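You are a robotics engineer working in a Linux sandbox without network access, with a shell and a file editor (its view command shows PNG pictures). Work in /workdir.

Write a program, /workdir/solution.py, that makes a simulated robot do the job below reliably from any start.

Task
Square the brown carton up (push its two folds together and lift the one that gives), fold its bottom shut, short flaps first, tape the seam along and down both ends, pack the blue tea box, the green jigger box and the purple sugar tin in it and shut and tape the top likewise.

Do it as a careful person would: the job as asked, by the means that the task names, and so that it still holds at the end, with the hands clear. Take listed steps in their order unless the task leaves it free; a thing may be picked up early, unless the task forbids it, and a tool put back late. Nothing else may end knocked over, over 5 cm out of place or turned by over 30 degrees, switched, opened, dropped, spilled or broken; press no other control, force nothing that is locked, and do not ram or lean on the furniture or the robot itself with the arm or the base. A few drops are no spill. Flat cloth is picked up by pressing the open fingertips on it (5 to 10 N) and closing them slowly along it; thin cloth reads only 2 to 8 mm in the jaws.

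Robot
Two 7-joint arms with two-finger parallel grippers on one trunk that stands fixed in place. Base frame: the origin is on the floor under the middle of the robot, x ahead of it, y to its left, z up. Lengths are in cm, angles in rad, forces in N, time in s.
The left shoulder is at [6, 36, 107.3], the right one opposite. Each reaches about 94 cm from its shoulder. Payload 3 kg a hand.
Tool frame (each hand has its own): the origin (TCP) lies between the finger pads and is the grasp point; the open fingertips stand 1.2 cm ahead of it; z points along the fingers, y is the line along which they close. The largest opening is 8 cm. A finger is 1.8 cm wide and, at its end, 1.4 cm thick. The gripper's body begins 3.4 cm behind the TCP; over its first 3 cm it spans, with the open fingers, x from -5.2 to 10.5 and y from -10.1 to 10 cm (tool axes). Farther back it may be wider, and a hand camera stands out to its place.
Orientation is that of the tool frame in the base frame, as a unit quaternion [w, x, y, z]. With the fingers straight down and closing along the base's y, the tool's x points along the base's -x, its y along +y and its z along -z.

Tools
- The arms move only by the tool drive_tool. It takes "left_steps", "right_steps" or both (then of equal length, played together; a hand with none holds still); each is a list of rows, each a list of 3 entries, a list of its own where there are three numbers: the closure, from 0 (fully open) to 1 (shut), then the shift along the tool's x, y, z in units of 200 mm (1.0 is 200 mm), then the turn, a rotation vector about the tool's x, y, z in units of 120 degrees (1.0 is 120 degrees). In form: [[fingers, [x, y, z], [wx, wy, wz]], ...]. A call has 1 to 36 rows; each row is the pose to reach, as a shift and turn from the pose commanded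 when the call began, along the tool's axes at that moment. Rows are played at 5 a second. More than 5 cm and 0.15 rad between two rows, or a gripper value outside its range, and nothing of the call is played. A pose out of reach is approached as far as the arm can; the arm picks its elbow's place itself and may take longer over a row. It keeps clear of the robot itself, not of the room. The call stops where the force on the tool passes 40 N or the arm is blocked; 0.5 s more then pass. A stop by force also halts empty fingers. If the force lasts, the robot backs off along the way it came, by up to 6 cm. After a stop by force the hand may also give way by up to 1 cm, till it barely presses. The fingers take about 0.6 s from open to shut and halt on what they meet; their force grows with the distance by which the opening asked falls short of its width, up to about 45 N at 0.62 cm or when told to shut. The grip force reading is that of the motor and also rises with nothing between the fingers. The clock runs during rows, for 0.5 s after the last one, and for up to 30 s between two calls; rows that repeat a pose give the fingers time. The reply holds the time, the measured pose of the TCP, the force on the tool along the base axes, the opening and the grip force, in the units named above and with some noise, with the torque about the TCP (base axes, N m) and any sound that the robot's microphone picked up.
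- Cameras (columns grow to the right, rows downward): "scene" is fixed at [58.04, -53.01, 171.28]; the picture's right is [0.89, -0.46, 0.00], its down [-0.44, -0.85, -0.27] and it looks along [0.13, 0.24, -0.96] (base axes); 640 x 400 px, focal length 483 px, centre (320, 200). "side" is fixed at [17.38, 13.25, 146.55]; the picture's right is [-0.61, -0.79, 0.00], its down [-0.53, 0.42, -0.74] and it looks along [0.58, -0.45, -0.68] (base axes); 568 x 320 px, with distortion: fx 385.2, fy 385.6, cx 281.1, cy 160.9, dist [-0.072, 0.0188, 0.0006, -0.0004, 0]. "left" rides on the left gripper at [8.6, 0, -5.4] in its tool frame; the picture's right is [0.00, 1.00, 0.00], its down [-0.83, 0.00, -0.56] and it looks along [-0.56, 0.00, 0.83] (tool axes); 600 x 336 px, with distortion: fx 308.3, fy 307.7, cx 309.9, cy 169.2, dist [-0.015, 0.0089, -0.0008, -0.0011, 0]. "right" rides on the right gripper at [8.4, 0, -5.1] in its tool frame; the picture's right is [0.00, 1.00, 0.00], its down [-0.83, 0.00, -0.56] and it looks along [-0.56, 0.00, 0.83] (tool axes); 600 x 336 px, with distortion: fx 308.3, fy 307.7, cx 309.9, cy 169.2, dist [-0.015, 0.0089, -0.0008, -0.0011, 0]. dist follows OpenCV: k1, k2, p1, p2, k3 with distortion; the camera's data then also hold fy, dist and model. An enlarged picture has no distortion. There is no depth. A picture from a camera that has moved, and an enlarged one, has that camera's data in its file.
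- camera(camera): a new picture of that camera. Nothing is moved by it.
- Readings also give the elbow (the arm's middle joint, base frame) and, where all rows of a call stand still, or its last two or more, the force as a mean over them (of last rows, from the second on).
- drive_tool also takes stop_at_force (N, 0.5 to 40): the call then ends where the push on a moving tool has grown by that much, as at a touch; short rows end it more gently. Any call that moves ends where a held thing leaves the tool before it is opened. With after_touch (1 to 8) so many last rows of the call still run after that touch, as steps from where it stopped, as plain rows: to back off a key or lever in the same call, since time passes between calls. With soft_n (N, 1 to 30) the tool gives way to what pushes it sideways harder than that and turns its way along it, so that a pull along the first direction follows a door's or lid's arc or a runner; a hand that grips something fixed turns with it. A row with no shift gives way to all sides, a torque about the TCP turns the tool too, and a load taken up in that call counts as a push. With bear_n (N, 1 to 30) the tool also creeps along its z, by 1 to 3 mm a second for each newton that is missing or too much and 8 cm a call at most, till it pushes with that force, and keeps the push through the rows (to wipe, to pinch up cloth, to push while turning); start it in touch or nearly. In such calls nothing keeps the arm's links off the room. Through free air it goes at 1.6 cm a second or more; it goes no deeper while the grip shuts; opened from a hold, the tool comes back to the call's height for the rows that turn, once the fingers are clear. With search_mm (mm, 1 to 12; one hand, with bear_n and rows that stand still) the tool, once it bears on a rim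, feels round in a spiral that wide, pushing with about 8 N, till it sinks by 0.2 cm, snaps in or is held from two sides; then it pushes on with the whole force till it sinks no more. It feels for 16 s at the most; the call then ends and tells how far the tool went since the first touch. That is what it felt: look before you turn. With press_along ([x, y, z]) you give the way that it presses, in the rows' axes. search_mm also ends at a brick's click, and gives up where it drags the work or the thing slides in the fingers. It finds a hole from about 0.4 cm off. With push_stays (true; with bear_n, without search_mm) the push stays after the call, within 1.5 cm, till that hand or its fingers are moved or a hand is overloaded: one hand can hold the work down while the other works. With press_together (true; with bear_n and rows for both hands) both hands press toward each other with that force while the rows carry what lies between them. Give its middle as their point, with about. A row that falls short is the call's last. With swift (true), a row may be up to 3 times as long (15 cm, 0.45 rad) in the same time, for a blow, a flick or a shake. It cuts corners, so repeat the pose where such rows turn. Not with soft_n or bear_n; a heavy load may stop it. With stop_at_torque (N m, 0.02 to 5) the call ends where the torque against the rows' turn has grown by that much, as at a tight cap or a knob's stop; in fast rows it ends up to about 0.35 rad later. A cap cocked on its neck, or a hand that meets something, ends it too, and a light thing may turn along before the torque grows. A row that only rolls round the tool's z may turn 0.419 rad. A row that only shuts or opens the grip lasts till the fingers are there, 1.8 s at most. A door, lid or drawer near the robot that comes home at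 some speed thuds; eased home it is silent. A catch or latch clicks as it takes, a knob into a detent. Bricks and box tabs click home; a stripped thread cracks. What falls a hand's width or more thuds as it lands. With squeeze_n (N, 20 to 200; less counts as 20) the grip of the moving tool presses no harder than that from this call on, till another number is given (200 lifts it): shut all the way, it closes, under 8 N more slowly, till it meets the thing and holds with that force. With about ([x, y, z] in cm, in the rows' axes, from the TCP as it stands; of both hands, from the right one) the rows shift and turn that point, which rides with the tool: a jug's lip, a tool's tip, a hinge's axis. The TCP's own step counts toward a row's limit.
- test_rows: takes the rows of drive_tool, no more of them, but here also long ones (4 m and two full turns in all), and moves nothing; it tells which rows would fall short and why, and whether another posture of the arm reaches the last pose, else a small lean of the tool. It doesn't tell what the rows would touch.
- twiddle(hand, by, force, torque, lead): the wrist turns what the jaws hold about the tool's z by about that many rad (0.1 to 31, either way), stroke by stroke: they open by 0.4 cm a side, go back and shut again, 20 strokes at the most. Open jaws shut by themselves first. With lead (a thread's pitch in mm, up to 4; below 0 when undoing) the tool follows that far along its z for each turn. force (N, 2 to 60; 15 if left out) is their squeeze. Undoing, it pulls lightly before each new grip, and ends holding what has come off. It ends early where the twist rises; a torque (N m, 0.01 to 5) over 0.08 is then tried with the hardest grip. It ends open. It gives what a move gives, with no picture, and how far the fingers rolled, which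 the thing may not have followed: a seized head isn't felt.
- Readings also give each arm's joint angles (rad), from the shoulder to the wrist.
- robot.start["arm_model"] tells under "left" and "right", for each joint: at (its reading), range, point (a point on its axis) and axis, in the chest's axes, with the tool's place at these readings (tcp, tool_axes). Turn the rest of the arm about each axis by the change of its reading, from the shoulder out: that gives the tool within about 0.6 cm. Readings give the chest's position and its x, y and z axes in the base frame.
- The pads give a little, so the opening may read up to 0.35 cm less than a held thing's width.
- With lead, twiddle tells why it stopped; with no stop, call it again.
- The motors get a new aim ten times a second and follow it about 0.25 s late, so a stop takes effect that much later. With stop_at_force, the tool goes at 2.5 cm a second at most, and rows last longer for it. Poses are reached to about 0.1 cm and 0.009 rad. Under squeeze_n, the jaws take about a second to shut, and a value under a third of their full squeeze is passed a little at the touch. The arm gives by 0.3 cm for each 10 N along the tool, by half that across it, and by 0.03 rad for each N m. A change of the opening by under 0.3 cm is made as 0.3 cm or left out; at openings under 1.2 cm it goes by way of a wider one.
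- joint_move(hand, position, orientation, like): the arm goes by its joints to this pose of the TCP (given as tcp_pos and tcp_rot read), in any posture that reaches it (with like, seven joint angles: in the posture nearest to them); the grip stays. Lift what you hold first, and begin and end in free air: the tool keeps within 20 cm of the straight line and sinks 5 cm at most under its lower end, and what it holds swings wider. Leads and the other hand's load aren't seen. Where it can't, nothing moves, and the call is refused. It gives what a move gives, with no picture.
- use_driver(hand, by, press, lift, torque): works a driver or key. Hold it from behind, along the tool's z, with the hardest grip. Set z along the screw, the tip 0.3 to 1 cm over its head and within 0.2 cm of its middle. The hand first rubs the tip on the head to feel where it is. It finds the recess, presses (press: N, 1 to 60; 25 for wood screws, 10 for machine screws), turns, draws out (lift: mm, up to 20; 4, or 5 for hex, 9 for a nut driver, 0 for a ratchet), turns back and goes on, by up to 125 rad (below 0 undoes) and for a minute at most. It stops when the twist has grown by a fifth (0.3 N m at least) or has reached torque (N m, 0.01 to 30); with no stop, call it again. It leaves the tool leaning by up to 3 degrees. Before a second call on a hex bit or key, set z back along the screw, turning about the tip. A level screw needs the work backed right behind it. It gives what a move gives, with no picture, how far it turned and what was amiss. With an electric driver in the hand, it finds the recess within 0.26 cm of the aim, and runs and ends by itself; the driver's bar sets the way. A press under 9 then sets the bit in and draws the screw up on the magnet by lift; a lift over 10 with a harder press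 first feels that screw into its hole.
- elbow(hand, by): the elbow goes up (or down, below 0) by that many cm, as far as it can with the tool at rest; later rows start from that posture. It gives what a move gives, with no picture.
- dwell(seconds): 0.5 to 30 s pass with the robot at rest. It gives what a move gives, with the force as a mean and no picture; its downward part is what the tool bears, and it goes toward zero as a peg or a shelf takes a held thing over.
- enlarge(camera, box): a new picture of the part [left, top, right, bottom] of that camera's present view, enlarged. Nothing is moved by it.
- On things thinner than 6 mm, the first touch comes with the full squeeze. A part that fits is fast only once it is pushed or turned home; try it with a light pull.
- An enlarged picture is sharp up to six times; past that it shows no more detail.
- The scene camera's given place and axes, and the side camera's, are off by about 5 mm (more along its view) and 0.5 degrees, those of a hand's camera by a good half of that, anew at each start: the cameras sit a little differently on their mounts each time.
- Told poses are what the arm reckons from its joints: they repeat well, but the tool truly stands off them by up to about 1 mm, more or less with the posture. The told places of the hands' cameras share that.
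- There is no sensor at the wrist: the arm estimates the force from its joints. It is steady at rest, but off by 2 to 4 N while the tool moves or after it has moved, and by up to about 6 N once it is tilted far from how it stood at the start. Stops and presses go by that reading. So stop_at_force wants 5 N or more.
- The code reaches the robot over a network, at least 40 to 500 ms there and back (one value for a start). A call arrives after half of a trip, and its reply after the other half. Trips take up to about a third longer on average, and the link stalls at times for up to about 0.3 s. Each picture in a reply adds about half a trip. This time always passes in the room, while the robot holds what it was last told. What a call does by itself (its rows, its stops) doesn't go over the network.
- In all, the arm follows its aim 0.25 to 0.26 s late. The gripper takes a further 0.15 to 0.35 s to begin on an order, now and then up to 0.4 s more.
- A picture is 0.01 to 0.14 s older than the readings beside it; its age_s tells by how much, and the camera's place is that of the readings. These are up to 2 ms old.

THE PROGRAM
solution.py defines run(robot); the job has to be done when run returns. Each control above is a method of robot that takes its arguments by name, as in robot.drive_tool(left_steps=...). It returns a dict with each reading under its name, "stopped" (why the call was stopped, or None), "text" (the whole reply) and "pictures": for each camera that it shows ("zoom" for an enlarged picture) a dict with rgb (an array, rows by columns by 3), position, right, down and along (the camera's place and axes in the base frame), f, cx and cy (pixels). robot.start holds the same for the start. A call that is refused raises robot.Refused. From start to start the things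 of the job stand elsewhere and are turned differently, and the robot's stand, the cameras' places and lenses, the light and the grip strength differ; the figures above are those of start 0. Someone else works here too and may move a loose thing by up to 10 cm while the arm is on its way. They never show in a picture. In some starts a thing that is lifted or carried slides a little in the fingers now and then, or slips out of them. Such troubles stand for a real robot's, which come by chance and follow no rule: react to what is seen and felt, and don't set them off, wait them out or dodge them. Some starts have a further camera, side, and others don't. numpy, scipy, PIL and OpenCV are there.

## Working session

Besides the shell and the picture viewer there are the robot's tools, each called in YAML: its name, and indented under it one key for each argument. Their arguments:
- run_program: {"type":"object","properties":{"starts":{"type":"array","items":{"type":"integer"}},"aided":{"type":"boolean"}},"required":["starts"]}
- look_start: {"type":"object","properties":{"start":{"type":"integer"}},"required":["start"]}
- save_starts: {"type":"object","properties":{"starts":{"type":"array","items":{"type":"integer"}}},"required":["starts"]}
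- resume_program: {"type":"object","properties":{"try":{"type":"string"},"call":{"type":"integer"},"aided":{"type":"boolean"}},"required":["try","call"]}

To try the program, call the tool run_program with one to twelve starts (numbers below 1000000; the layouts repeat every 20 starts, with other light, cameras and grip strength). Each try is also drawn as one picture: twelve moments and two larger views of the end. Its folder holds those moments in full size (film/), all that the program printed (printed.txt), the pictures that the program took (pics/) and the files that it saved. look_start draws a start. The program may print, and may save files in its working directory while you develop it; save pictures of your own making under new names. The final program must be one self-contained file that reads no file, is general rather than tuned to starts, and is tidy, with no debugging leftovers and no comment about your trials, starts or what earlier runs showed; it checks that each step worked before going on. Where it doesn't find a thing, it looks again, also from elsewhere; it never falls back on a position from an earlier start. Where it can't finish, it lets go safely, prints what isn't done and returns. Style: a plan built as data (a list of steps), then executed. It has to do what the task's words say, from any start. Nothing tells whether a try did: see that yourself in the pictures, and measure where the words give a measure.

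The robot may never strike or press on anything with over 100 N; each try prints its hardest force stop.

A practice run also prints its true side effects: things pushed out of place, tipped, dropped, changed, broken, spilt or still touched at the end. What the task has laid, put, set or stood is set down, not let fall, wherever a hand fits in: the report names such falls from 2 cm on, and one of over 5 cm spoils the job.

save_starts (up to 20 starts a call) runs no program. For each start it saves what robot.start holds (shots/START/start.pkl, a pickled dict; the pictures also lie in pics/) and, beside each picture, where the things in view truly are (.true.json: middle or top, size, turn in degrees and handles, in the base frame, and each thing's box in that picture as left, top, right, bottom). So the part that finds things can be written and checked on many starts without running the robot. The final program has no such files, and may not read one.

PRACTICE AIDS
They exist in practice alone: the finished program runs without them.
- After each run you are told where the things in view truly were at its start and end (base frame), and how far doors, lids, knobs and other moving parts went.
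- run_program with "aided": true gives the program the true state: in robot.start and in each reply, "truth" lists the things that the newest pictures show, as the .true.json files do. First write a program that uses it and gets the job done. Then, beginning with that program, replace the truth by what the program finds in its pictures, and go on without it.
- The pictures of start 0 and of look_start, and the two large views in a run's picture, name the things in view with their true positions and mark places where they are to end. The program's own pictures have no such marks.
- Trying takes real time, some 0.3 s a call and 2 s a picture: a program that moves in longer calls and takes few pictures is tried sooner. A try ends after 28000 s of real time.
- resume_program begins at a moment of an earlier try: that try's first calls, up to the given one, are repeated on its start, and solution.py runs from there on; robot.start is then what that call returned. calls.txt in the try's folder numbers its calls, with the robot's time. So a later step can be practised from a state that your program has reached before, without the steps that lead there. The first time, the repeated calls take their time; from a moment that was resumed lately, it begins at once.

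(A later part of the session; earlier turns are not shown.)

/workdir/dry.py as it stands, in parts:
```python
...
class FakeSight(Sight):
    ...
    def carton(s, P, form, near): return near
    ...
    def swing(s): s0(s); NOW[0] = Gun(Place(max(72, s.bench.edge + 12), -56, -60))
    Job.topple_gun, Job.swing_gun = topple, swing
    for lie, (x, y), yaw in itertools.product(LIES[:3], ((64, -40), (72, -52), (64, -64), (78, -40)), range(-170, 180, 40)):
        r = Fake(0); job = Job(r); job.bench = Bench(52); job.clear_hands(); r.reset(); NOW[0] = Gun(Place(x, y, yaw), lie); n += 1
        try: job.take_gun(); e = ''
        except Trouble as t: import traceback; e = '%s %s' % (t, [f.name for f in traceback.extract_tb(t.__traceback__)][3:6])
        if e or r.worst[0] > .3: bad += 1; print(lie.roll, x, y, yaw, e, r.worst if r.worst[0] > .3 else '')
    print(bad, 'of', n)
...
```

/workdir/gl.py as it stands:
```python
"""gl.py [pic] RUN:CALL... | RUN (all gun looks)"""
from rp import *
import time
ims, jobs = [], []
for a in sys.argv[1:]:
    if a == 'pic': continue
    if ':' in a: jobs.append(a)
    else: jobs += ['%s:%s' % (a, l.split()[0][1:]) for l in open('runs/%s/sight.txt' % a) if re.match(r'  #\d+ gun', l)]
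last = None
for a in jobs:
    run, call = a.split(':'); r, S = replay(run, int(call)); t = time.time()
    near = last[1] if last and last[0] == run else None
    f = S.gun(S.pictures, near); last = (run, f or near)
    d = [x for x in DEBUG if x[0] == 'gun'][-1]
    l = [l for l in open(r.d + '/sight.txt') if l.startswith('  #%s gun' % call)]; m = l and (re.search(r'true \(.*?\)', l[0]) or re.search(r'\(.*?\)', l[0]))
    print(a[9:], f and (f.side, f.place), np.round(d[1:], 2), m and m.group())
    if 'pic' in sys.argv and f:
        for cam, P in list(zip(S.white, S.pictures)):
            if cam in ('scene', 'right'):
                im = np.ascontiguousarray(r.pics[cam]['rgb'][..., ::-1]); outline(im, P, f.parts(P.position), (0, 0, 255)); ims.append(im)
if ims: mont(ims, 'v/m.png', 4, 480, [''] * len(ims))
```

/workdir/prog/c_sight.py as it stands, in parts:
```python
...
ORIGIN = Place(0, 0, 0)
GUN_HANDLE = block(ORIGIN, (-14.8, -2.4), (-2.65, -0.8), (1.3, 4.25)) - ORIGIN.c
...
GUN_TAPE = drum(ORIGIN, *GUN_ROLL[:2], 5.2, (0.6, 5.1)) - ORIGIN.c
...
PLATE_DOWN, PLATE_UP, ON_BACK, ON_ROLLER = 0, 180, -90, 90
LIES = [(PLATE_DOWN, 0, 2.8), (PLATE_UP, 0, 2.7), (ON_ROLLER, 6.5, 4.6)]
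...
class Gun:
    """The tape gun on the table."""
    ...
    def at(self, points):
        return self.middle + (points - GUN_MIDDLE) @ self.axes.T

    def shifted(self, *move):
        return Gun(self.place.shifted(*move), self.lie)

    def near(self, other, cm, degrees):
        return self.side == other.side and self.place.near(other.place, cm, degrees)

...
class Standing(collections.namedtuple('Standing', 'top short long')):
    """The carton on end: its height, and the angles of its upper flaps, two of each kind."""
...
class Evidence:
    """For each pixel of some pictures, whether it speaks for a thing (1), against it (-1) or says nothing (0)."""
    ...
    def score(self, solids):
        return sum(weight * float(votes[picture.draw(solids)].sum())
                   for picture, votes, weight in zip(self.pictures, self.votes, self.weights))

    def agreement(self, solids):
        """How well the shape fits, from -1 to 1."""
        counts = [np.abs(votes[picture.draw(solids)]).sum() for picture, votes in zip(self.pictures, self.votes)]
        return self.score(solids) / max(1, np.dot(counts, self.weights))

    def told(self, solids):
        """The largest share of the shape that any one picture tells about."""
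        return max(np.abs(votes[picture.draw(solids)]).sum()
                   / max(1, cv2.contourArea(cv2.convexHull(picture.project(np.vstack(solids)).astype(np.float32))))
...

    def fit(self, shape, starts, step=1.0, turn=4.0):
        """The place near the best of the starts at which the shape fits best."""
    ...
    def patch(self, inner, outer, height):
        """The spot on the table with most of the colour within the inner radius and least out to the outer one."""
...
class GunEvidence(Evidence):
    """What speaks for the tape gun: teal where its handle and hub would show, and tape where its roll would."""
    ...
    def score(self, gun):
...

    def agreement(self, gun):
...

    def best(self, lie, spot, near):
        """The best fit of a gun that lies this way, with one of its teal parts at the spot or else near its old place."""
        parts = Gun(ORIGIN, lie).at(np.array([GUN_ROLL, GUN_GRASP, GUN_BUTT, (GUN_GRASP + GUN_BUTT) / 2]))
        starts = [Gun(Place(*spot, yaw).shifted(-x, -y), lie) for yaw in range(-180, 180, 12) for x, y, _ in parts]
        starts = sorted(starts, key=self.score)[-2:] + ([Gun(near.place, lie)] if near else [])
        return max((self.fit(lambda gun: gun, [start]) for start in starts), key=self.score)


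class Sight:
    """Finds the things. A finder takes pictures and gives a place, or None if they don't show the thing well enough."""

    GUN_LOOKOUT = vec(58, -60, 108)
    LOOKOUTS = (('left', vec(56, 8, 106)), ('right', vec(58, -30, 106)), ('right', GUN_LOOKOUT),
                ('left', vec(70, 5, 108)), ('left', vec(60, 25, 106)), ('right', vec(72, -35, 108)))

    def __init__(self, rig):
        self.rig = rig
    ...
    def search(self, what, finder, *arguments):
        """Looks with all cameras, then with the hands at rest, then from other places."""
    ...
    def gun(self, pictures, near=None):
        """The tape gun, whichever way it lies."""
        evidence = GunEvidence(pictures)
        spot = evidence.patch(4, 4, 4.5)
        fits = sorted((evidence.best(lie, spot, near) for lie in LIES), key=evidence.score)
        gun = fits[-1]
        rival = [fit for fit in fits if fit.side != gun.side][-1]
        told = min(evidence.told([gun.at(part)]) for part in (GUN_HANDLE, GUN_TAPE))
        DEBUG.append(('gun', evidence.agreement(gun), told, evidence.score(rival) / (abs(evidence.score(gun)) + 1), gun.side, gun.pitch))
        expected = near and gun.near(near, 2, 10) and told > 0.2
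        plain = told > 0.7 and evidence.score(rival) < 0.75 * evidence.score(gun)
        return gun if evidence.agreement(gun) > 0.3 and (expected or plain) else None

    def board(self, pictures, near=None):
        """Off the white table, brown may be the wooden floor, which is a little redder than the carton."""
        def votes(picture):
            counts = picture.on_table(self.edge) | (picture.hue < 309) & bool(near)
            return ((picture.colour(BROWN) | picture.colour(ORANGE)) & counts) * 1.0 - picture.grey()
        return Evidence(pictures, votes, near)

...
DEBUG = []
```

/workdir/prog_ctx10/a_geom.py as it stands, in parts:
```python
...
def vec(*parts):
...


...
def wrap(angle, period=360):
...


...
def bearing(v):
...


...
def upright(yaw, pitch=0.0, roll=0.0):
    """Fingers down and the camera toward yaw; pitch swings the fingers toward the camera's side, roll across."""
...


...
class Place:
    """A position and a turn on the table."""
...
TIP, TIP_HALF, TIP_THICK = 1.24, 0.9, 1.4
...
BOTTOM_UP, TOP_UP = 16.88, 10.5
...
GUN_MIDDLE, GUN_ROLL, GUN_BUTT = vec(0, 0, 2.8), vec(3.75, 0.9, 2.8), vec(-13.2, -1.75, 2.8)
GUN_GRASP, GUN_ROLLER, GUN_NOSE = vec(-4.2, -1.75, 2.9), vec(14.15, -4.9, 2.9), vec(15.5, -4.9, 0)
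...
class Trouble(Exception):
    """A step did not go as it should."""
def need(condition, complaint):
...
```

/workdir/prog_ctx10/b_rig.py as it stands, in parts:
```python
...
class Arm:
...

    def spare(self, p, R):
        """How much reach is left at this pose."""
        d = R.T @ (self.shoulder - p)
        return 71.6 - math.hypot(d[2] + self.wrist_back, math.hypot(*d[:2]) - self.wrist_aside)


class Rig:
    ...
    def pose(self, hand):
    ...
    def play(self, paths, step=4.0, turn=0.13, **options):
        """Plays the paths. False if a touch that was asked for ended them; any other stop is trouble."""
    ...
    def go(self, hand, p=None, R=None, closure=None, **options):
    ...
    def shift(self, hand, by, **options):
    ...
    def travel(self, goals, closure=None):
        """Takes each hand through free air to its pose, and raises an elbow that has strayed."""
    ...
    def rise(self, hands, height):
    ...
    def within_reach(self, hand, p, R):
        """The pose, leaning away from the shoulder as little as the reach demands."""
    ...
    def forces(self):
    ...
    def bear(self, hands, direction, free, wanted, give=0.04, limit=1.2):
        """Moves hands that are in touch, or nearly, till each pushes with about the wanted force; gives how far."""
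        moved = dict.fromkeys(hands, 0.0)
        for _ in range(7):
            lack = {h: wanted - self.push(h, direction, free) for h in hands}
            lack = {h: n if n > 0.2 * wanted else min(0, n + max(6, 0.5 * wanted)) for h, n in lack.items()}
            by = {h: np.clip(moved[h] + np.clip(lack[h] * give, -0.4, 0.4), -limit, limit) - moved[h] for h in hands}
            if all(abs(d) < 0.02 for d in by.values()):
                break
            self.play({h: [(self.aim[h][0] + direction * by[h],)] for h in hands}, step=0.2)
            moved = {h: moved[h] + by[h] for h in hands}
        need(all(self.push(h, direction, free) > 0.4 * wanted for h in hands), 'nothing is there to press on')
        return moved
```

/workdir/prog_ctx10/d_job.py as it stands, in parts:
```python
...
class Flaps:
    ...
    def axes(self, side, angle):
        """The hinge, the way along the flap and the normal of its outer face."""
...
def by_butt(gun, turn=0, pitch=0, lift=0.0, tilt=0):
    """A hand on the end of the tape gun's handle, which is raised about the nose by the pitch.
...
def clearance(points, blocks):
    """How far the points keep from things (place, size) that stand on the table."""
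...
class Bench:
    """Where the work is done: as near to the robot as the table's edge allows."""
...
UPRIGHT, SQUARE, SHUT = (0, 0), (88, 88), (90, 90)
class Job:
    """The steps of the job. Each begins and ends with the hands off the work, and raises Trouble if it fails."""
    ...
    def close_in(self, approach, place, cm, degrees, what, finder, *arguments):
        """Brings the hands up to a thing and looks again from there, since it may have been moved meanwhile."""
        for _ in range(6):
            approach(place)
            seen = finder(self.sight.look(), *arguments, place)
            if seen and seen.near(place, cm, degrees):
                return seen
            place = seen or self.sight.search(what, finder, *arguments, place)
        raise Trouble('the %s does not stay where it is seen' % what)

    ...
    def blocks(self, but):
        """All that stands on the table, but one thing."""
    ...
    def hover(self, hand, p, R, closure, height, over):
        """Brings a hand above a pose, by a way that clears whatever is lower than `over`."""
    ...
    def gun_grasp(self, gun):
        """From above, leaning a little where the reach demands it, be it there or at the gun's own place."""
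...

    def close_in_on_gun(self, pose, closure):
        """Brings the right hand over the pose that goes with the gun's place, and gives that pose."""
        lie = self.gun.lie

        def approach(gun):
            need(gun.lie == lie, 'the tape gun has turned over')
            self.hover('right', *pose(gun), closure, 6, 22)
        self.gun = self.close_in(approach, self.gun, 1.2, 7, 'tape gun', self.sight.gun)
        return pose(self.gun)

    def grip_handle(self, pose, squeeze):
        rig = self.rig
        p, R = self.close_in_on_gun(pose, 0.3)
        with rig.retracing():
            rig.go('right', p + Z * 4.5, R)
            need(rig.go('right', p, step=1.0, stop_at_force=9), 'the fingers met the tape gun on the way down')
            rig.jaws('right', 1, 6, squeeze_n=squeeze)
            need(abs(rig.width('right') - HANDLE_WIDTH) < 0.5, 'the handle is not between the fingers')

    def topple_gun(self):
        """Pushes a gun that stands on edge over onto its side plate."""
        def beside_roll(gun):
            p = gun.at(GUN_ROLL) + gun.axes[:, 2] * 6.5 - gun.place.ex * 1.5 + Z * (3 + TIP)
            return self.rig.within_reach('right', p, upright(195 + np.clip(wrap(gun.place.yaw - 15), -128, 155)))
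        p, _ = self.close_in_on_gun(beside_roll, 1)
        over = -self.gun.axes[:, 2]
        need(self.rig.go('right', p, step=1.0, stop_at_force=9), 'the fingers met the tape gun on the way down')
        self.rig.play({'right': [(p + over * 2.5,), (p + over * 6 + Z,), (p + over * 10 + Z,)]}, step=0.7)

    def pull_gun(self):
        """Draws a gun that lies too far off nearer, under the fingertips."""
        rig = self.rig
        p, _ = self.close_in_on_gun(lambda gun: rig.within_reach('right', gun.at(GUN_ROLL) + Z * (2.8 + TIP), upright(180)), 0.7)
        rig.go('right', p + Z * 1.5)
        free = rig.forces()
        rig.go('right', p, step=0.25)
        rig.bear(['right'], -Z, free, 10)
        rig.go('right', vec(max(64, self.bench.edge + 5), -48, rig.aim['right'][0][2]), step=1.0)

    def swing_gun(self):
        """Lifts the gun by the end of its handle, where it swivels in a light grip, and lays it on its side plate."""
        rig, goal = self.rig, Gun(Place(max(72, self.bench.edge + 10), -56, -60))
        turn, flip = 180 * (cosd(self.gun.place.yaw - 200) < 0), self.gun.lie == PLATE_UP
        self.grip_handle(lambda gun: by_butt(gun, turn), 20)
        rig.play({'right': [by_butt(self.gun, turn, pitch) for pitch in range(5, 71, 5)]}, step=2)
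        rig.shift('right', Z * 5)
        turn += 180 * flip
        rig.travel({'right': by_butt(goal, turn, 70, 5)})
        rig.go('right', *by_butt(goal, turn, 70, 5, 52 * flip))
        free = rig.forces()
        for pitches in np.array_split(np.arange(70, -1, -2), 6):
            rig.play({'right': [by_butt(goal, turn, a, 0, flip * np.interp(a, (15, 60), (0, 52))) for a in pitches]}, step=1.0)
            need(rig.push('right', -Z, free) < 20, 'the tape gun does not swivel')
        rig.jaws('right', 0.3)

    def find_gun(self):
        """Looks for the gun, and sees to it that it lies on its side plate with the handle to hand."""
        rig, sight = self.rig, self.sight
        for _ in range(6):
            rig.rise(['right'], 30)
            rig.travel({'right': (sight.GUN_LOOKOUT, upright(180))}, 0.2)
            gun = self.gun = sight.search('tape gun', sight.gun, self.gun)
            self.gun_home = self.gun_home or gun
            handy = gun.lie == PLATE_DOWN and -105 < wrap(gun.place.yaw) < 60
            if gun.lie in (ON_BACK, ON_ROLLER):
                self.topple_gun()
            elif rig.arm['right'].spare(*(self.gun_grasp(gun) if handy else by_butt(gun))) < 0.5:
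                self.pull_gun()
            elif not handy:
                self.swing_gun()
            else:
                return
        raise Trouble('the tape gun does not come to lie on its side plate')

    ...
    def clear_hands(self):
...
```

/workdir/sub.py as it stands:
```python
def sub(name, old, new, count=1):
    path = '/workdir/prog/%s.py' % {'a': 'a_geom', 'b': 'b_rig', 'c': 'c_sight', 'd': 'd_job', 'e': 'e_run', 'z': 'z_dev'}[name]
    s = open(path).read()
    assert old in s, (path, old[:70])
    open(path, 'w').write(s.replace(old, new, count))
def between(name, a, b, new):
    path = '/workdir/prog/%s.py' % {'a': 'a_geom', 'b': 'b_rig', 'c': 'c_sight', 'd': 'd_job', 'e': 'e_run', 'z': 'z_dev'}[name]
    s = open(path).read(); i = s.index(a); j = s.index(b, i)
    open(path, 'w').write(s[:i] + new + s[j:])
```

```bash
cd /workdir && nproc; uptime; wc -l /tmp/gl_*.txt; grep -c "gun" runs/072_start*/sight.txt; cat rp.py
```

```text
2
 12:30:32 up 14:22,  0 users,  load average: 3.82, 3.73, 2.21
  35 /tmp/gl_17.txt
   0 /tmp/gl_18.txt
   0 /tmp/gl_19.txt
   0 /tmp/gl_22.txt
  35 total
runs/072_start17/sight.txt:40
runs/072_start18/sight.txt:59
runs/072_start19/sight.txt:133
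runs/072_start22/sight.txt:82
"""replay a look: rp.py RUN CALL  (form, place from sight.txt/states.txt)"""
import sys, glob, json, os, re, pickle, copy
from st import *
def pictures_of(d):
    calls = [int(l.split()[0]) for l in open(d + '/calls.txt') if l.split()[-1] in ('camera', 'enlarge') or ' camera' in l and 'refused' not in l]
    files = sorted((f for f in glob.glob(d + '/pics/*.png') if not os.path.basename(f).startswith('000')), key=lambda f: int(os.path.basename(f).split('_')[0]))
    return dict(zip(calls[::-1], files[::-1]))
class Replay:
    class Refused(Exception): pass
    def __init__(s, run, call):
        s.d = d = glob.glob('/workdir/runs/%s*' % run)[0]; k = int(d.split('start')[-1])
        s.start = dict(pickle.load(open('/workdir/shots/%d/start.pkl' % (k % 20), 'rb')))
        for j in map(json.loads, open(d + '/log.txt')):
            if j['n'] <= call: s.start.update({a: b for a, b in j.items() if a.startswith(HANDS)})
        P = pictures_of(d); s.pics = {}
        for c in range(call, call - 4, -1):
            if c in P:
                cam = P[c].split('_')[-1][:-4]
                if cam in s.pics: break
                s.pics[cam] = dict(json.load(open(P[c][:-4] + '.json')), rgb=cv2.imread(P[c])[..., ::-1].copy())
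                if cam == 'scene': break
        S = [json.loads(l) for l in open(d + '/states.txt')]
        s.state = [j for j in S if j['call'] < call][-1]
        s.white = {c: v and np.array(v) for c, v in S[-1]['white'].items()}
    def camera(s, camera):
        if camera not in s.pics: raise s.Refused()
        return dict(s.start, pictures={camera: s.pics[camera]})
def replay(run, call):
    r = Replay(run, call); S = Sight(Rig(r)); S.white = dict(r.white); S.edge = r.state['edge']; S.look(); return r, S
def outline(im, P, solids, col):
    for s in solids:
        m = P.draw([s]).astype(np.uint8); cv2.drawContours(im, cv2.findContours(m, cv2.RETR_LIST, cv2.CHAIN_APPROX_NONE)[0], -1, col, 1)
def show(r, S, shapes, votes=None):
    ims = []; E = votes or S.board(S.pictures, Place(67,-9,0))
    for cam, P, v in zip([c for c in S.white], S.pictures, E.votes):
        im = r.pics[cam]['rgb'][..., ::-1].astype(np.float32) * .75
        im[..., 1] += 90 * np.maximum(v, 0); im[..., 2] += 90 * np.maximum(-v, 0); im[..., 0] += 70 * ~P.free
        im = np.ascontiguousarray(np.clip(im, 0, 255).astype(np.uint8))
        for sh, col in zip(shapes, ((0, 255, 255), (255, 0, 255))): outline(im, P, sh, col)
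        ims.append(im)
    return ims
def truth_at(d, call):
    for l in open(d + '/sight.txt'):
        if l.startswith('  #%d carton' % call):
            p = [float(v) for v in re.search(r'\(([-\d.]+), ([-\d.]+), ([-\d.]+) deg', l).groups()]
            e = re.search(r'err (\S+) (\S+) (\S+)', l); k = re.search(r'reck (\S+) (\S+) (\S+)', l)
            t = np.array(p) - ([float(v) for v in e.groups()] if e else 0)
            return Place(*t), Place(*(t + ([float(v) for v in k.groups()] if k else 0))), Place(*p)
if __name__ == '__main__':
    ims = []
    for a in sys.argv[1:]:
        run, call, *form = a.split(':'); r, S = replay(run, int(call)); form = eval(form[0] if form else r.state['form'])
        t, near, got = truth_at(r.d, int(call)); E = S.board(S.pictures)
        print(a, t, got, [int(v[P.draw(form.shape(t))].sum()) for P, v in zip(E.pictures, E.votes)], [int(v[P.draw(form.shape(got))].sum()) for P, v in zip(E.pictures, E.votes)])
        ims += show(r, S, [form.shape(t), form.shape(got)])
    mont(ims, 'v/m.png', 4, 480, [''] * len(ims))
```

```bash
cd /workdir && cat /tmp/gl_17.txt | cut -c1-130; sleep 420; wc -l /tmp/gl_*.txt
```

```text
17:204 (0, (75.25, -64.91, 10.8 deg)) [0.67 1.03 0.27 0.   0.  ] (75.25, -64.91, 10.8 deg)
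17:210 (0, (75.26, -64.97, 10.0 deg)) [0.88 1.02 0.38 0.   0.  ] (75.26, -64.97, 10.0 deg)
17:273 (0, (75.15, -64.74, 11.5 deg)) [0.83 0.97 0.55 0.   0.  ] (75.15, -64.74, 11.8 deg)
17:278 (0, (75.36, -64.79, 11.2 deg)) [0.86 0.97 0.35 0.   0.  ] (75.36, -64.81, 11.2 deg)
17:284 (0, (75.31, -64.87, 10.8 deg)) [0.95 0.62 0.46 0.   0.  ] (75.31, -64.88, 10.5 deg)
17:294 (0, (84.58, -43.22, 178.8 deg)) [0.76 0.92 0.54 0.   0.  ] (84.58, -43.22, 178.8 deg)
17:299 (0, (84.49, -43.10, 178.2 deg)) [0.79 0.83 0.5  0.   0.  ] (84.49, -43.10, 178.2 deg)
17:305 (0, (83.98, -43.37, 179.0 deg)) [0.84 0.65 0.52 0.   0.  ] (83.98, -43.37, 179.0 deg)
17:315 (0, (68.25, -46.79, -181.0 deg)) [0.77 0.91 0.41 0.   0.  ] (68.25, -46.79, -181.0 deg)
17:321 (0, (68.34, -47.13, -182.0 deg)) [0.94 0.84 0.88 0.   0.  ] (68.34, -47.13, -182.0 deg)
17:341 (0, (73.08, -56.97, -60.0 deg)) [0.87 0.95 0.46 0.   0.  ] (73.08, -56.97, -60.0 deg)
17:347 (0, (72.86, -57.35, -60.0 deg)) [0.96 0.6  0.55 0.   0.  ] (72.86, -57.35, -60.0 deg)
17:360 (0, (60.39, -38.83, -118.0 deg)) [0.79 0.89 0.45 0.   0.  ] (60.39, -38.83, -118.0 deg)
17:365 (0, (60.14, -38.63, -117.2 deg)) [0.78 0.98 0.41 0.   0.  ] (60.14, -38.63, -117.2 deg)
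17:372 (0, (60.11, -38.76, -117.5 deg)) [0.88 0.8  0.92 0.   0.  ] (60.11, -38.76, -117.5 deg)
17:393 (0, (73.07, -56.88, -59.8 deg)) [0.87 0.94 0.46 0.   0.  ] (73.07, -56.88, -59.8 deg)
17:399 (0, (72.93, -57.31, -60.0 deg)) [0.96 0.6  0.56 0.   0.  ] (72.93, -57.31, -60.0 deg)
17:414 (0, (75.29, -64.77, 12.0 deg)) [0.83 0.96 0.55 0.   0.  ] (75.22, -64.76, 12.2 deg)
17:419 (0, (75.38, -64.88, 11.5 deg)) [0.85 0.97 0.34 0.   0.  ] (75.37, -64.88, 11.5 deg)
17:425 (0, (75.44, -64.91, 11.0 deg)) [0.94 0.62 0.53 0.   0.  ] (75.44, -64.91, 11.0 deg)
17:437 None [  0.46   1.01   1.   180.     0.  ] true (72.70, -25.10, 168.0 deg)
17:441 None [0.49 0.89 0.99 0.   0.  ] true (72.70, -25.10, 168.0 deg)
17:446 None [0.25 0.99 0.73 0.   0.  ] None
17:453 (0, (73.10, -24.88, 168.8 deg)) [0.58 0.92 0.7  0.   0.  ] (73.10, -24.88, 168.8 deg)
17:458 (0, (73.22, -24.64, 168.8 deg)) [0.64 0.96 0.46 0.   0.  ] (73.22, -24.64, 168.8 deg)
17:467 (0, (73.20, -24.73, 167.0 deg)) [0.5  0.89 0.83 0.   0.  ] true (72.70, -25.10, 168.0 deg)
17:471 (0, (73.20, -24.73, 167.0 deg)) [0.5  0.89 0.83 0.   0.  ] true (72.70, -25.10, 168.0 deg)
17:476 None [0.29 0.99 0.45 0.   0.  ] None
17:482 (0, (73.17, -24.85, 169.5 deg)) [0.58 0.85 0.71 0.   0.  ] (73.17, -24.86, 169.5 deg)
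17:487 (0, (73.19, -24.61, 168.5 deg)) [0.64 0.96 0.46 0.   0.  ] (73.19, -24.61, 168.5 deg)
17:495 (0, (73.23, -24.71, 166.8 deg)) [0.51 0.9  0.84 0.   0.  ] true (72.70, -25.10, 168.0 deg)
17:499 (0, (73.26, -24.72, 167.0 deg)) [0.51 0.89 0.83 0.   0.  ] true (72.70, -25.10, 168.0 deg)
17:504 None [0.29 0.99 0.65 0.   0.  ] None
17:510 (0, (73.11, -24.85, 169.0 deg)) [0.57 0.87 0.72 0.   0.  ] (73.11, -24.85, 169.0 deg)
17:515 (0, (73.16, -24.65, 168.5 deg)) [0.63 0.95 0.46 0.   0.  ] (73.16, -24.65, 168.5 deg)
   35 /tmp/gl_17.txt
   55 /tmp/gl_18.txt
   87 /tmp/gl_19.txt
   78 /tmp/gl_22.txt
  255 total
```

```bash
cd /workdir && for s in 18 19 22; do cut -c1-125 /tmp/gl_$s.txt | awk '{ if ($0 ~ /None|true|\(-90|\(90/) print }' | sed 's/ deg//g; s/  */ /g'; done | head -120; tail -3 /tmp/gl_19.txt
```

```text
18:312 None [-5.00e-02 1.07e+00 -1.71e+00 -9.00e+01 2.15e+01] true (68.70, -42.30, 180.0)
18:316 None [-5.00e-02 1.07e+00 -1.72e+00 -9.00e+01 2.15e+01] true (68.70, -42.30, 180.0)
18:321 None [-7.00e-02 1.08e+00 -7.18e+00 -9.00e+01 -4.85e+01] true (68.70, -42.30, 180.0)
18:328 (-90, (68.42, -42.94, 175.5)) [ 0.74 0.97 0.46 -90. -33. ] (70.98, -44.76, 160.5)
18:333 (-90, (68.47, -42.66, 182.2)) [ 0.73 0.96 0.16 -90. -48.5 ] (70.19, -40.22, -154.0)
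18:339 (-90, (68.45, -42.38, 182.0)) [ 0.88 0.21 0.18 -90. -48.5 ] true (68.70, -42.30, 180.0)
18:343 (-90, (68.06, -42.26, -177.8)) [ 0.84 0.24 0.18 -90. -48.5 ] true (68.70, -42.30, 180.0)
18:349 (-90, (69.43, -41.95, 183.0)) [ 0.67 0.92 0.4 -90. -48.5 ] true (68.70, -42.30, 180.0)
18:354 (-90, (69.43, -41.95, 183.0)) [ 0.68 0.92 0.41 -90. -48.5 ] true (68.70, -42.30, 180.0)
18:360 (-90, (68.58, -42.66, 181.0)) [ 0.86 0.96 0.26 -90. -48.5 ] (70.85, -44.69, -199.5)
18:366 (-90, (68.89, -42.34, 181.0)) [ 0.9 0.33 0.4 -90. -48.5 ] (65.52, -30.38, -99.5)
18:372 (-90, (69.45, -41.94, 182.0)) [ 0.69 0.91 0.44 -90. -48.5 ] true (68.70, -42.30, 180.0)
18:376 (-90, (69.45, -41.94, 182.0)) [ 0.69 0.91 0.44 -90. -48.5 ] true (68.70, -42.30, 180.0)
18:381 (-90, (69.45, -41.94, 182.0)) [ 0.68 0.92 0.42 -90. -48.5 ] true (68.70, -42.30, 180.0)
18:388 (-90, (68.47, -42.61, 180.5)) [ 0.86 0.94 0.26 -90. -48.5 ] true (68.70, -42.30, 180.0)
18:393 (-90, (68.47, -42.67, 181.8)) [ 7.60e-01 9.70e-01 5.00e-02 -9.00e+01 -4.85e+01] true (68.70, -42.30, 180.0)
18:399 (-90, (69.45, -41.98, 183.0)) [ 0.68 0.92 0.42 -90. -48.5 ] true (68.70, -42.30, 180.0)
18:404 (-90, (69.43, -41.95, 183.0)) [ 0.68 0.92 0.42 -90. -48.5 ] true (68.70, -42.30, 180.0)
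18:411 (-90, (68.71, -42.70, 180.0)) [ 0.8 0.97 0.38 -90. -48.5 ] (68.31, -43.59, 162.0)
18:416 (-90, (68.46, -42.66, 182.0)) [ 0.73 0.96 0.15 -90. -48.5 ] true (68.70, -42.30, 180.0)
18:421 (-90, (68.70, -42.50, 182.0)) [ 6.70e-01 9.70e-01 -7.00e-02 -9.00e+01 -4.85e+01] true (68.70, -42.30, 180.0)
18:426 (-90, (68.70, -42.50, 182.0)) [ 6.70e-01 9.70e-01 -6.00e-02 -9.00e+01 -4.85e+01] true (68.70, -42.30, 180.0)
18:433 (-90, (68.46, -42.61, 181.8)) [ 0.81 0.81 0.43 -90. -48.5 ] (70.91, -44.72, 160.5)
18:440 (-90, (68.89, -42.31, 180.8)) [ 0.9 0.32 0.28 -90. -48.5 ] true (68.70, -42.30, 180.0)
18:444 (-90, (68.89, -42.31, 180.8)) [ 0.9 0.32 0.28 -90. -48.5 ] true (68.70, -42.30, 180.0)
18:451 (-90, (69.43, -41.95, 183.0)) [ 0.65 0.92 0.38 -90. -48.5 ] true (68.70, -42.30, 180.0)
18:456 (-90, (69.43, -41.95, 183.0)) [ 0.67 0.92 0.4 -90. -48.5 ] true (68.70, -42.30, 180.0)
18:463 (-90, (68.71, -42.69, 180.5)) [ 0.86 0.95 0.26 -90. -48.5 ] (70.91, -44.72, 160.5)
18:470 (-90, (68.90, -42.31, 181.2)) [ 0.9 0.33 0.28 -90. -48.5 ] true (68.70, -42.30, 180.0)
18:474 (-90, (68.90, -42.31, 180.8)) [ 0.9 0.32 0.41 -90. -48.5 ] (65.47, -30.18, -100.0)
18:480 (-90, (69.43, -41.94, 182.8)) [ 0.68 0.92 0.42 -90. -48.5 ] true (68.70, -42.30, 180.0)
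18:484 (-90, (69.43, -41.94, 182.8)) [ 0.67 0.92 0.42 -90. -48.5 ] true (68.70, -42.30, 180.0)
18:489 (-90, (69.43, -41.94, 183.0)) [ 0.67 0.92 0.4 -90. -48.5 ] true (68.70, -42.30, 180.0)
18:496 (-90, (68.64, -42.64, 180.8)) [ 0.86 0.96 0.26 -90. -48.5 ] true (68.70, -42.30, 180.0)
18:501 (-90, (68.52, -42.64, 181.8)) [ 7.60e-01 9.80e-01 5.00e-02 -9.00e+01 -4.85e+01] true (68.70, -42.30, 180.0)
18:508 (-90, (69.13, -42.04, 183.0)) [ 0.66 0.93 0.4 -90. -48.5 ] true (68.70, -42.30, 180.0)
18:513 (-90, (69.13, -42.01, 182.8)) [ 0.66 0.93 0.4 -90. -48.5 ] true (68.70, -42.30, 180.0)
18:520 (-90, (68.67, -42.72, 180.2)) [ 0.79 0.97 0.38 -90. -48.5 ] (68.36, -43.64, 160.8)
18:525 (-90, (68.43, -42.73, 182.2)) [ 0.73 0.98 0.16 -90. -48.5 ] (70.15, -40.14, -154.2)
18:531 None [ 0.89 0.19 0.19 -90. -48.5 ] true (68.70, -42.30, 180.0)
18:535 None [ 0.89 0.2 0.19 -90. -48.5 ] true (68.70, -42.30, 180.0)
18:541 (-90, (69.46, -41.94, 182.8)) [ 0.69 0.92 0.44 -90. -48.5 ] true (68.70, -42.30, 180.0)
18:546 (-90, (69.46, -41.94, 182.8)) [ 0.68 0.92 0.42 -90. -48.5 ] true (68.70, -42.30, 180.0)
18:553 (-90, (68.67, -42.67, 180.8)) [ 0.86 0.95 0.26 -90. -48.5 ] (70.88, -44.71, -199.8)
18:559 (-90, (68.86, -42.31, 181.2)) [ 0.9 0.34 0.28 -90. -48.5 ] true (68.70, -42.30, 180.0)
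18:563 (-90, (68.86, -42.31, 181.2)) [ 0.9 0.34 0.28 -90. -48.5 ] true (68.70, -42.30, 180.0)
18:570 (-90, (69.18, -41.98, 182.5)) [ 0.66 0.92 0.42 -90. -48.5 ] true (68.70, -42.30, 180.0)
18:575 (-90, (69.43, -41.94, 183.0)) [ 0.68 0.92 0.42 -90. -48.5 ] true (68.70, -42.30, 180.0)
18:582 (-90, (68.59, -42.62, 180.8)) [ 0.86 0.95 0.26 -90. -48.5 ] (70.87, -44.74, -199.0)
18:589 (-90, (68.85, -42.33, 181.2)) [ 0.91 0.34 0.4 -90. -48.5 ] (65.35, -30.23, -99.0)
19:387 (0, (89.39, -43.19, 144.5)) [0.85 0.76 0.51 0. 0. ] true (89.50, -43.50, 141.0)
19:391 (0, (89.40, -43.15, 145.0)) [0.84 0.76 0.51 0. 0. ] true (89.50, -43.50, 141.0)
19:403 (0, (89.36, -43.18, 144.2)) [0.84 0.76 0.52 0. 0. ] true (89.50, -43.50, 141.0)
19:407 (0, (89.35, -43.11, 145.0)) [0.84 0.77 0.52 0. 0. ] true (89.50, -43.50, 141.0)
19:419 (0, (89.36, -43.13, 144.2)) [0.84 0.78 0.52 0. 0. ] true (89.50, -43.50, 141.0)
19:423 (0, (89.42, -43.12, 144.5)) [0.84 0.78 0.52 0. 0. ] true (89.50, -43.50, 141.0)
19:435 (0, (89.42, -43.11, 145.5)) [0.84 0.77 0.53 0. 0. ] true (89.50, -43.50, 141.0)
19:439 (0, (89.42, -43.11, 145.5)) [0.84 0.77 0.53 0. 0. ] true (89.50, -43.50, 141.0)
19:451 (0, (89.31, -43.17, 144.5)) [0.84 0.77 0.53 0. 0. ] true (89.50, -43.50, 141.0)
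19:455 (0, (89.36, -43.09, 145.8)) [0.84 0.76 0.53 0. 0. ] true (89.50, -43.50, 141.0)
19:467 (0, (89.40, -43.13, 144.5)) [0.84 0.76 0.52 0. 0. ] true (89.50, -43.50, 141.0)
19:471 (0, (89.38, -43.16, 144.2)) [0.84 0.76 0.53 0. 0. ] true (89.50, -43.50, 141.0)
19:492 (0, (89.36, -43.20, 143.8)) [0.85 0.78 0.51 0. 0. ] true (89.50, -43.50, 141.0)
19:496 (0, (89.36, -43.20, 143.8)) [0.85 0.78 0.51 0. 0. ] true (89.50, -43.50, 141.0)
19:757 (-90, (62.77, -50.25, -160.0)) [ 0.56 0.98 0.34 -90. 21.5 ] (62.77, -50.25, -160.0)
19:762 (-90, (62.13, -50.20, -163.2)) [ 0.64 0.99 0.78 -90. 21.5 ] (62.01, -50.23, -163.8)
19:768 None [ 0.59 0.92 0.82 90. 6.5 ] true (63.10, -50.80, -162.0)
19:772 None [ 0.58 0.9 0.82 90. 6.5 ] true (63.10, -50.80, -162.0)
19:778 (-90, (62.67, -50.29, -159.5)) [ 0.54 0.94 0.28 -90. 21.5 ] (62.77, -50.34, -159.2)
19:784 None [ 0.6 0.92 0.97 -90. 0. ] true (63.10, -50.80, -162.0)
19:788 None [ 0.61 0.92 0.96 -90. 0. ] true (63.10, -50.80, -162.0)
19:794 (-90, (62.92, -50.26, -159.0)) [ 0.55 0.95 0.28 -90. 21.5 ] (62.77, -50.34, -159.2)
19:800 None [ 0.61 0.91 0.96 -90. 0. ] (62.97, -50.42, -153.0)
19:876 (-90, (75.46, -45.32, 187.5)) [ 6.6e-01 9.7e-01 8.0e-02 -9.0e+01 -3.3e+01] true (75.70, -45.70, -173.0)
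19:880 (-90, (75.53, -45.35, 187.8)) [ 6.6e-01 9.7e-01 8.0e-02 -9.0e+01 -3.3e+01] true (75.70, -45.70, -173.0)
19:885 (-90, (75.53, -45.34, 187.8))
22:414 (-90, (69.67, -38.28, -190.2)) [ 0.51 1.04 0.18 -90. -17. ] true (68.40, -39.00, 153.0)
22:418 (-90, (68.68, -39.13, -205.5)) [ 0.79 0.93 0.11 -90. -48.5 ] true (68.40, -39.00, 153.0)
22:423 (-90, (68.68, -39.13, -205.5)) [ 7.90e-01 9.30e-01 7.00e-02 -9.00e+01 -4.85e+01] true (68.40, -39.00, 153.0)
22:430 (-90, (68.60, -38.87, 150.8)) [ 0.73 0.94 0.09 -90. -48.5 ] true (68.40, -39.00, 153.0)
22:436 (-90, (68.77, -39.07, 153.5)) [ 0.89 0.94 0.18 -90. -48.5 ] (92.70, -32.25, 0.0)
22:442 (-90, (68.77, -39.07, 153.5)) [ 0.89 0.94 0.2 -90. -48.5 ] true (68.40, -39.00, 153.0)
22:448 (-90, (68.61, -39.10, 153.8)) [ 7.80e-01 9.40e-01 8.00e-02 -9.00e+01 -4.85e+01] true (68.40, -39.00, 153.0)
22:453 (-90, (68.61, -39.10, 153.8)) [ 7.90e-01 9.40e-01 8.00e-02 -9.00e+01 -4.85e+01] true (68.40, -39.00, 153.0)
22:460 (-90, (68.54, -38.78, 150.0)) [ 0.73 0.95 0.09 -90. -48.5 ] true (68.40, -39.00, 153.0)
22:465 (-90, (68.82, -39.06, 153.0)) [ 0.89 0.95 0.2 -90. -48.5 ] true (68.40, -39.00, 153.0)
22:471 (-90, (68.67, -39.09, 154.2)) [ 7.90e-01 9.40e-01 8.00e-02 -9.00e+01 -4.85e+01] true (68.40, -39.00, 153.0)
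22:476 (-90, (68.64, -39.15, 154.2)) [ 0.79 0.94 0.11 -90. -48.5 ] true (68.40, -39.00, 153.0)
22:482 (-90, (68.82, -38.75, 152.2)) [ 0.82 1.01 0.43 -90. -48.5 ] true (68.40, -39.00, 153.0)
22:487 (-90, (68.64, -39.08, 153.2)) [ 7.80e-01 9.20e-01 8.00e-02 -9.00e+01 -4.85e+01] true (68.40, -39.00, 153.0)
22:491 (-90, (68.64, -39.08, 154.0)) [ 7.90e-01 9.40e-01 8.00e-02 -9.00e+01 -4.85e+01] true (68.40, -39.00, 153.0)
22:496 (-90, (68.64, -39.08, 154.0)) [ 7.90e-01 9.40e-01 8.00e-02 -9.00e+01 -4.85e+01] true (68.40, -39.00, 153.0)
22:503 (-90, (68.56, -38.82, 150.2)) [ 0.74 0.95 0.09 -90. -48.5 ] true (68.40, -39.00, 153.0)
22:508 (-90, (68.72, -39.07, 153.5)) [ 0.89 0.94 0.2 -90. -48.5 ] (92.19, -31.19, 5.5)
22:513 (-90, (68.72, -39.07, 153.5)) [ 0.89 0.94 0.2 -90. -48.5 ] true (68.40, -39.00, 153.0)
22:518 (-90, (68.69, -39.13, 154.0)) [ 7.80e-01 9.30e-01 8.00e-02 -9.00e+01 -4.85e+01] true (68.40, -39.00, 153.0)
22:523 (-90, (68.69, -39.13, 154.0)) [ 7.80e-01 9.30e-01 8.00e-02 -9.00e+01 -4.85e+01] true (68.40, -39.00, 153.0)
22:530 (-90, (68.53, -38.83, 150.2)) [ 0.74 0.95 0.09 -90. -48.5 ] true (68.40, -39.00, 153.0)
22:535 (-90, (68.77, -39.05, 153.5)) [ 0.89 0.94 0.2 -90. -48.5 ] true (68.40, -39.00, 153.0)
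22:541 (-90, (68.63, -39.14, -205.8)) [ 7.80e-01 9.40e-01 8.00e-02 -9.00e+01 -4.85e+01] true (68.40, -39.00, 153.0)
22:546 (-90, (68.63, -39.14, -205.8)) [ 0.78 0.94 0.11 -90. -48.5 ] true (68.40, -39.00, 153.0)
22:553 (-90, (68.93, -38.80, -207.8)) [ 0.82 1.02 0.42 -90. -48.5 ] true (68.40, -39.00, 153.0)
22:558 (-90, (68.68, -39.13, -205.5)) [ 7.90e-01 9.40e-01 8.00e-02 -9.00e+01 -4.85e+01] true (68.40, -39.00, 153.0)
22:562 (-90, (68.68, -39.13, -206.0)) [ 0.79 0.93 0.09 -90. -48.5 ] true (68.40, -39.00, 153.0)
22:567 (-90, (68.70, -39.10, -206.2)) [ 7.80e-01 9.40e-01 8.00e-02 -9.00e+01 -4.85e+01] true (68.40, -39.00, 153.0)
22:574 (-90, (68.65, -38.93, -209.8)) [ 0.74 0.9 0.09 -90. -48.5 ] true (68.40, -39.00, 153.0)
22:579 (-90, (68.79, -39.07, -206.8)) [ 0.89 0.94 0.2 -90. -48.5 ] (91.92, -31.80, 3.2)
22:584 (-90, (68.79, -39.07, -206.2)) [ 0.9 0.95 0.19 -90. -48.5 ] (91.92, -31.80, 3.2)
22:590 (-90, (69.03, -38.56, -207.2)) [ 0.73 0.41 0.23 -90. -48.5 ] true (68.40, -39.00, 153.0)
22:594 (-90, (69.03, -38.56, -207.2)) [ 0.73 0.41 0.24 -90. -48.5 ] true (68.40, -39.00, 153.0)
22:600 (-90, (68.73, -39.14, -205.8)) [ 0.79 0.93 0.11 -90. -48.5 ] true (68.40, -39.00, 153.0)
22:605 (-90, (68.67, -39.12, -206.0)) [ 7.90e-01 9.40e-01 7.00e-02 -9.00e+01 -4.85e+01] true (68.40, -39.00, 153.0)
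22:612 (-90, (68.55, -38.83, -209.5)) [ 0.74 0.95 0.09 -90. -48.5 ] true (68.40, -39.00, 153.0)
22:617 (-90, (68.79, -39.05, -206.8)) [ 0.89 0.94 0.18 -90. -48.5 ] (91.54, -31.77, 3.2)
22:623 (-90, (68.99, -38.52, -208.0)) [ 7.30e-01 3.90e-01 -1.00e-02 -9.00e+01 -4.85e+01] true (68.40, -39.00, 153.0)
22:627 (-90, (68.99, -38.52, -208.0)) [ 0.73 0.39 -0. -90. -48.5 ] true (68.40, -39.00, 153.0)
22:633 (-90, (68.74, -39.12, -205.8)) [ 0.79 0.94 0.11 -90. -48.5 ] true (68.40, -39.00, 153.0)
22:638 (-90, (68.65, -39.10, -206.0)) [ 7.80e-01 9.30e-01 6.00e-02 -9.00e+01 -4.85e+01] true (68.40, -39.00, 153.0)
22:644 (-90, (68.54, -38.85, 150.2)) [ 0.74 0.95 0.09 -90. -48.5 ] true (68.40, -39.00, 153.0)
22:649 (-90, (68.80, -39.04, 153.2)) [ 0.89 0.94 0.18 -90. -48.5 ] (91.95, -31.69, 3.8)
19:876 (-90, (75.46, -45.32, 187.5 deg)) [ 6.6e-01  9.7e-01  8.0e-02 -9.0e+01 -3.3e+01] true (75.70, -45.70, -173.0 deg)
19:880 (-90, (75.53, -45.35, 187.8 deg)) [ 6.6e-01  9.7e-01  8.0e-02 -9.0e+01 -3.3e+01] true (75.70, -45.70, -173.0 deg)
19:885 (-90, (75.53, -45.34, 187.8 deg))
```

```bash
cd /workdir && pkill -f gl.py; python3 - <<'EOF'
from sub import *
between('c', "    def best(self, lie, spot, near):", "class Sight:", '''    def told(self, gun):
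        return min(Evidence.told(self, [gun.at(part)]) for part in (GUN_HANDLE, GUN_TAPE))

    def refined(self, gun):
        return self.fit(lambda moved: moved, [gun])

    def best(self, lie, spot):
        """The best fit of a gun that lies this way, with one of its teal parts at the spot."""
        parts = Gun(ORIGIN, lie).at(np.array([GUN_ROLL, GUN_GRASP, GUN_BUTT, (GUN_GRASP + GUN_BUTT) / 2]))
        starts = [Gun(Place(*spot, yaw).shifted(-x, -y), lie) for yaw in range(-180, 180, 12) for x, y, _ in parts]
        return max(map(self.refined, sorted(starts, key=self.score)[-2:]), key=self.score)


''')
between('c', "        evidence = GunEvidence(pictures)\n", "    def board(self", '''        evidence = GunEvidence(pictures)
        fits = [evidence.refined(near)] if near else []
        if not near or not fits[0].near(near, 2, 10) or evidence.agreement(fits[0]) < 0.75:
            spot = evidence.patch(4, 4, 4.5)
            fits = sorted(fits + [evidence.best(lie, spot) for lie in LIES], key=evidence.score)
        gun = fits[-1]
        rival = max([0] + [evidence.score(fit) for fit in fits if fit.side != gun.side])
        DEBUG.append(('gun', evidence.agreement(gun), evidence.told(gun), rival / (abs(evidence.score(gun)) + 1), gun.side, gun.pitch))
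        expected = near and gun.near(near, 2, 10) and evidence.told(gun) > 0.2
        plain = evidence.told(gun) > 0.7 and rival < 0.75 * evidence.score(gun)
        return gun if evidence.agreement(gun) > 0.35 and (expected or plain) else None

''')

between('d', "    def close_in_on_gun(self, pose, closure):", "    def grip_handle", '''    def close_in_on_gun(self, pose, closure):
        """Brings the right hand over the pose that goes with the gun's place, and gives that pose."""
        side = self.gun.side

        def approach(gun):
            need(gun.side == side, 'the tape gun has turned over')
            self.hover('right', *pose(gun), closure, 6, 27)
        self.gun = self.close_in(approach, self.gun, 1.2, 7, 'tape gun', self.sight.gun)
        return pose(self.gun)

''')
between('d', "    def topple_gun(self):", "    def swing_gun", '''    def topple_gun(self):
        """Pushes a gun that stands on edge over onto its side plate, with the hand clear of a raised handle."""
        rig = self.rig

        def beside_roll(gun):
            p = gun.at(GUN_ROLL) + gun.axes[:, 2] * 6.5 + gun.place.ex * (-1.5 if gun.pitch > 0 else 1.5) + Z * (2.5 + TIP)
            return rig.within_reach('right', p, upright(rig.arm['right'].nearest_yaw(p, gun.place.yaw)))
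        p, _ = self.close_in_on_gun(beside_roll, 1)
        over = -self.gun.axes[:, 2]
        need(rig.go('right', p, step=1.0, stop_at_force=9), 'the fingers met the tape gun on the way down')
        rig.play({'right': [(p + over * 2.5,), (p + over * 6 + Z,), (p + over * 10 + Z,)]}, step=0.7)

    def pull_gun(self):
        """Draws a gun that lies too far off, or too near the carton, to a free spot under the fingertips."""
        rig = self.rig

        def on_roll(gun):
            p = gun.at(GUN_ROLL) - self.carton.ey * 1.5
            p[2] = gun.at(GUN_TAPE)[:, 2].max() + TIP
            return rig.within_reach('right', p, upright(self.carton.yaw - 90))
        p, _ = self.close_in_on_gun(on_roll, 0.7)
        rig.go('right', p + Z * 3)
        free = rig.forces()
        rig.go('right', p - Z * 1.5, step=0.25, stop_at_force=7)
        rig.bear(['right'], -Z, free, 10)
        rig.go('right', vec(max(68, self.bench.edge + 9), -52, rig.aim['right'][0][2]), step=1.0)

''')
sub('d', "self.gun.lie == PLATE_UP", "self.gun.side == PLATE_UP")
between('d', "        for _ in range(6):\n            rig.rise(['right'], 30)", "        raise Trouble('the tape gun does not come", '''        for _ in range(7):
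            rig.rise(['right'], 30)
            rig.travel({'right': (sight.GUN_LOOKOUT, upright(180))}, 0.2)
            gun = self.gun = sight.search('tape gun', sight.gun, self.gun)
            self.gun_home = self.gun_home or gun
            handy = gun.side == PLATE_DOWN and -105 < wrap(gun.place.yaw) < 60
            grip = self.gun_grasp(gun) if handy else by_butt(gun)
            if clearance(gun.at(np.array([GUN_ROLL, GUN_BUTT])), self.blocks(None)) < 8:
                self.pull_gun()
            elif gun.side in (ON_BACK, ON_ROLLER):
                self.topple_gun()
            elif rig.arm['right'].spare(*grip) < 0.5:
                self.pull_gun()
            elif not handy:
                self.swing_gun()
            else:
                return
''')
sub('b', '''    def spare(self, p, R):''', '''    def nearest_yaw(self, p, yaw):
        """The yaw nearest to this one that the wrist gives a hand whose fingers point down."""
        middle = bearing(p - self.shoulder) + 225
        return middle + np.clip(wrap(yaw - middle), -145, 145)

    def spare(self, p, R):''')
EOF
python3 - <<'EOF'
s=open('/workdir/dry.py').read()
s=s.replace("Job.topple_gun, Job.swing_gun = topple, swing","p0 = Job.pull_gun\n    def pull(s): p0(s); g = s.gun; d = s.rig.aim['right'][0] - g.at(GUN_ROLL); NOW[0] = Gun(Place(*(g.middle + d)[:2], g.place.yaw), g.lie)\n    Job.topple_gun, Job.swing_gun, Job.pull_gun = topple, swing, pull")
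s=s.replace("itertools.product(LIES[:3], ((64, -40), (72, -52), (64, -64), (78, -40)), range(-170, 180, 40))","itertools.product(LIES[:4] + LIES[-1:], ((64, -40), (72, -52), (64, -64), (82, -40), (73, -26)), range(-170, 180, 60))")
s=s.replace("job.bench = Bench(52); job.clear_hands()","job.bench = Bench(52); job.carton = job.bench.taping; job.form = Standing(BOTTOM_UP, SQUARE, SHUT); job.gun_home = Gun(Place(75, -65, 10)); job.clear_hands()")
s=s.replace("print(lie.roll, x","print(lie[:2], x")
open('/workdir/dry.py','w').write(s)
EOF
time python3 dry.py gun | cut -c1-200
```

```text
(0, 0) 72 -52 130 the tape gun does not come to lie on its side plate [] 
(0, 0) 82 -40 70  (2.64, 'right', 734, [0.01, 0.93, 0.01, 0.61, -0.01, 1.59, -1.21])
(0, 0) 82 -40 130 the tape gun does not come to lie on its side plate [] 
(0, 0) 73 -26 130 the tape gun does not come to lie on its side plate [] 
(180, 0) 72 -52 -170 the tape gun does not come to lie on its side plate [] 
(180, 0) 82 -40 -170 the tape gun does not come to lie on its side plate [] 
(180, 0) 82 -40 10  (3.77, 'right', 734, [-0.02, 0.87, 0.01, 0.73, -0.01, 1.52, -0.19])
(180, 0) 73 -26 -170 the tape gun does not come to lie on its side plate [] 
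(90, 6.5) 82 -40 130 the tape gun does not come to lie on its side plate [] 
(-90, 21.5) 72 -52 70  (17.82, 'right', 749, [-0.25, 1.2, 1.35, 0.13, -1.58, 2.13, -0.13])
(-90, 21.5) 72 -52 130 the tape gun does not come to lie on its side plate [] 
(-90, 21.5) 64 -64 130 the tape gun does not come to lie on its side plate [] 
(-90, 21.5) 82 -40 130 the tape gun does not come to lie on its side plate [] 
(-90, 21.5) 73 -26 130 the tape gun does not come to lie on its side plate [] 
(-90, -48.5) 72 -52 70  (17.82, 'right', 749, [-0.25, 1.2, 1.35, 0.13, -1.58, 2.13, -0.13])
(-90, -48.5) 72 -52 130 the tape gun does not come to lie on its side plate [] 
(-90, -48.5) 64 -64 130 the tape gun does not come to lie on its side plate [] 
(-90, -48.5) 82 -40 130 the tape gun does not come to lie on its side plate [] 
(-90, -48.5) 73 -26 130 the tape gun does not come to lie on its side plate [] 
19 of 150
real	0m40.355s
user	0m40.160s
sys	0m0.145s
```

```bash
cd /workdir && python3 - <<'EOF'
from sub import *
sub('d', '''        rig.go('right', vec(max(68, self.bench.edge + 9), -52, rig.aim['right'][0][2]), step=1.0)
''', '''        rig.shift('right', (vec(max(68, self.bench.edge + 8), -50, 0) - self.gun.at(GUN_GRASP)) * (1, 1, 0), step=1.0)
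''')
sub('d', "            grip = self.gun_grasp(gun) if handy else by_butt(gun)\n", "            poses = [self.gun_grasp(gun)] if handy else [by_butt(gun), by_butt(gun, pitch=70, lift=5)]\n")
sub('d', "elif rig.arm['right'].spare(*grip) < 0.5:", "elif any(rig.arm['right'].spare(*pose) < 0.5 for pose in poses):")
EOF
sed -i 's/d = s.rig.aim\[.right.\]\[0\] - g.at(GUN_ROLL);/d = s.rig.aim["right"][0] - g.at(GUN_ROLL) + s.carton.ey * 1.5;/' dry.py; python3 dry.py gun | cut -c1-200
```

```text
0 of 150
```

```bash
cd /workdir && ./build inspect && python3 -c "import ast;ast.parse(open('solution.py').read())" && python3 dry.py 0 15 | cut -c1-200
```

```text
START 0
  calls 319 rows 2676
START 15
  16 fold the top's s: spare 0.1 right 495
  calls 328 rows 2891
```

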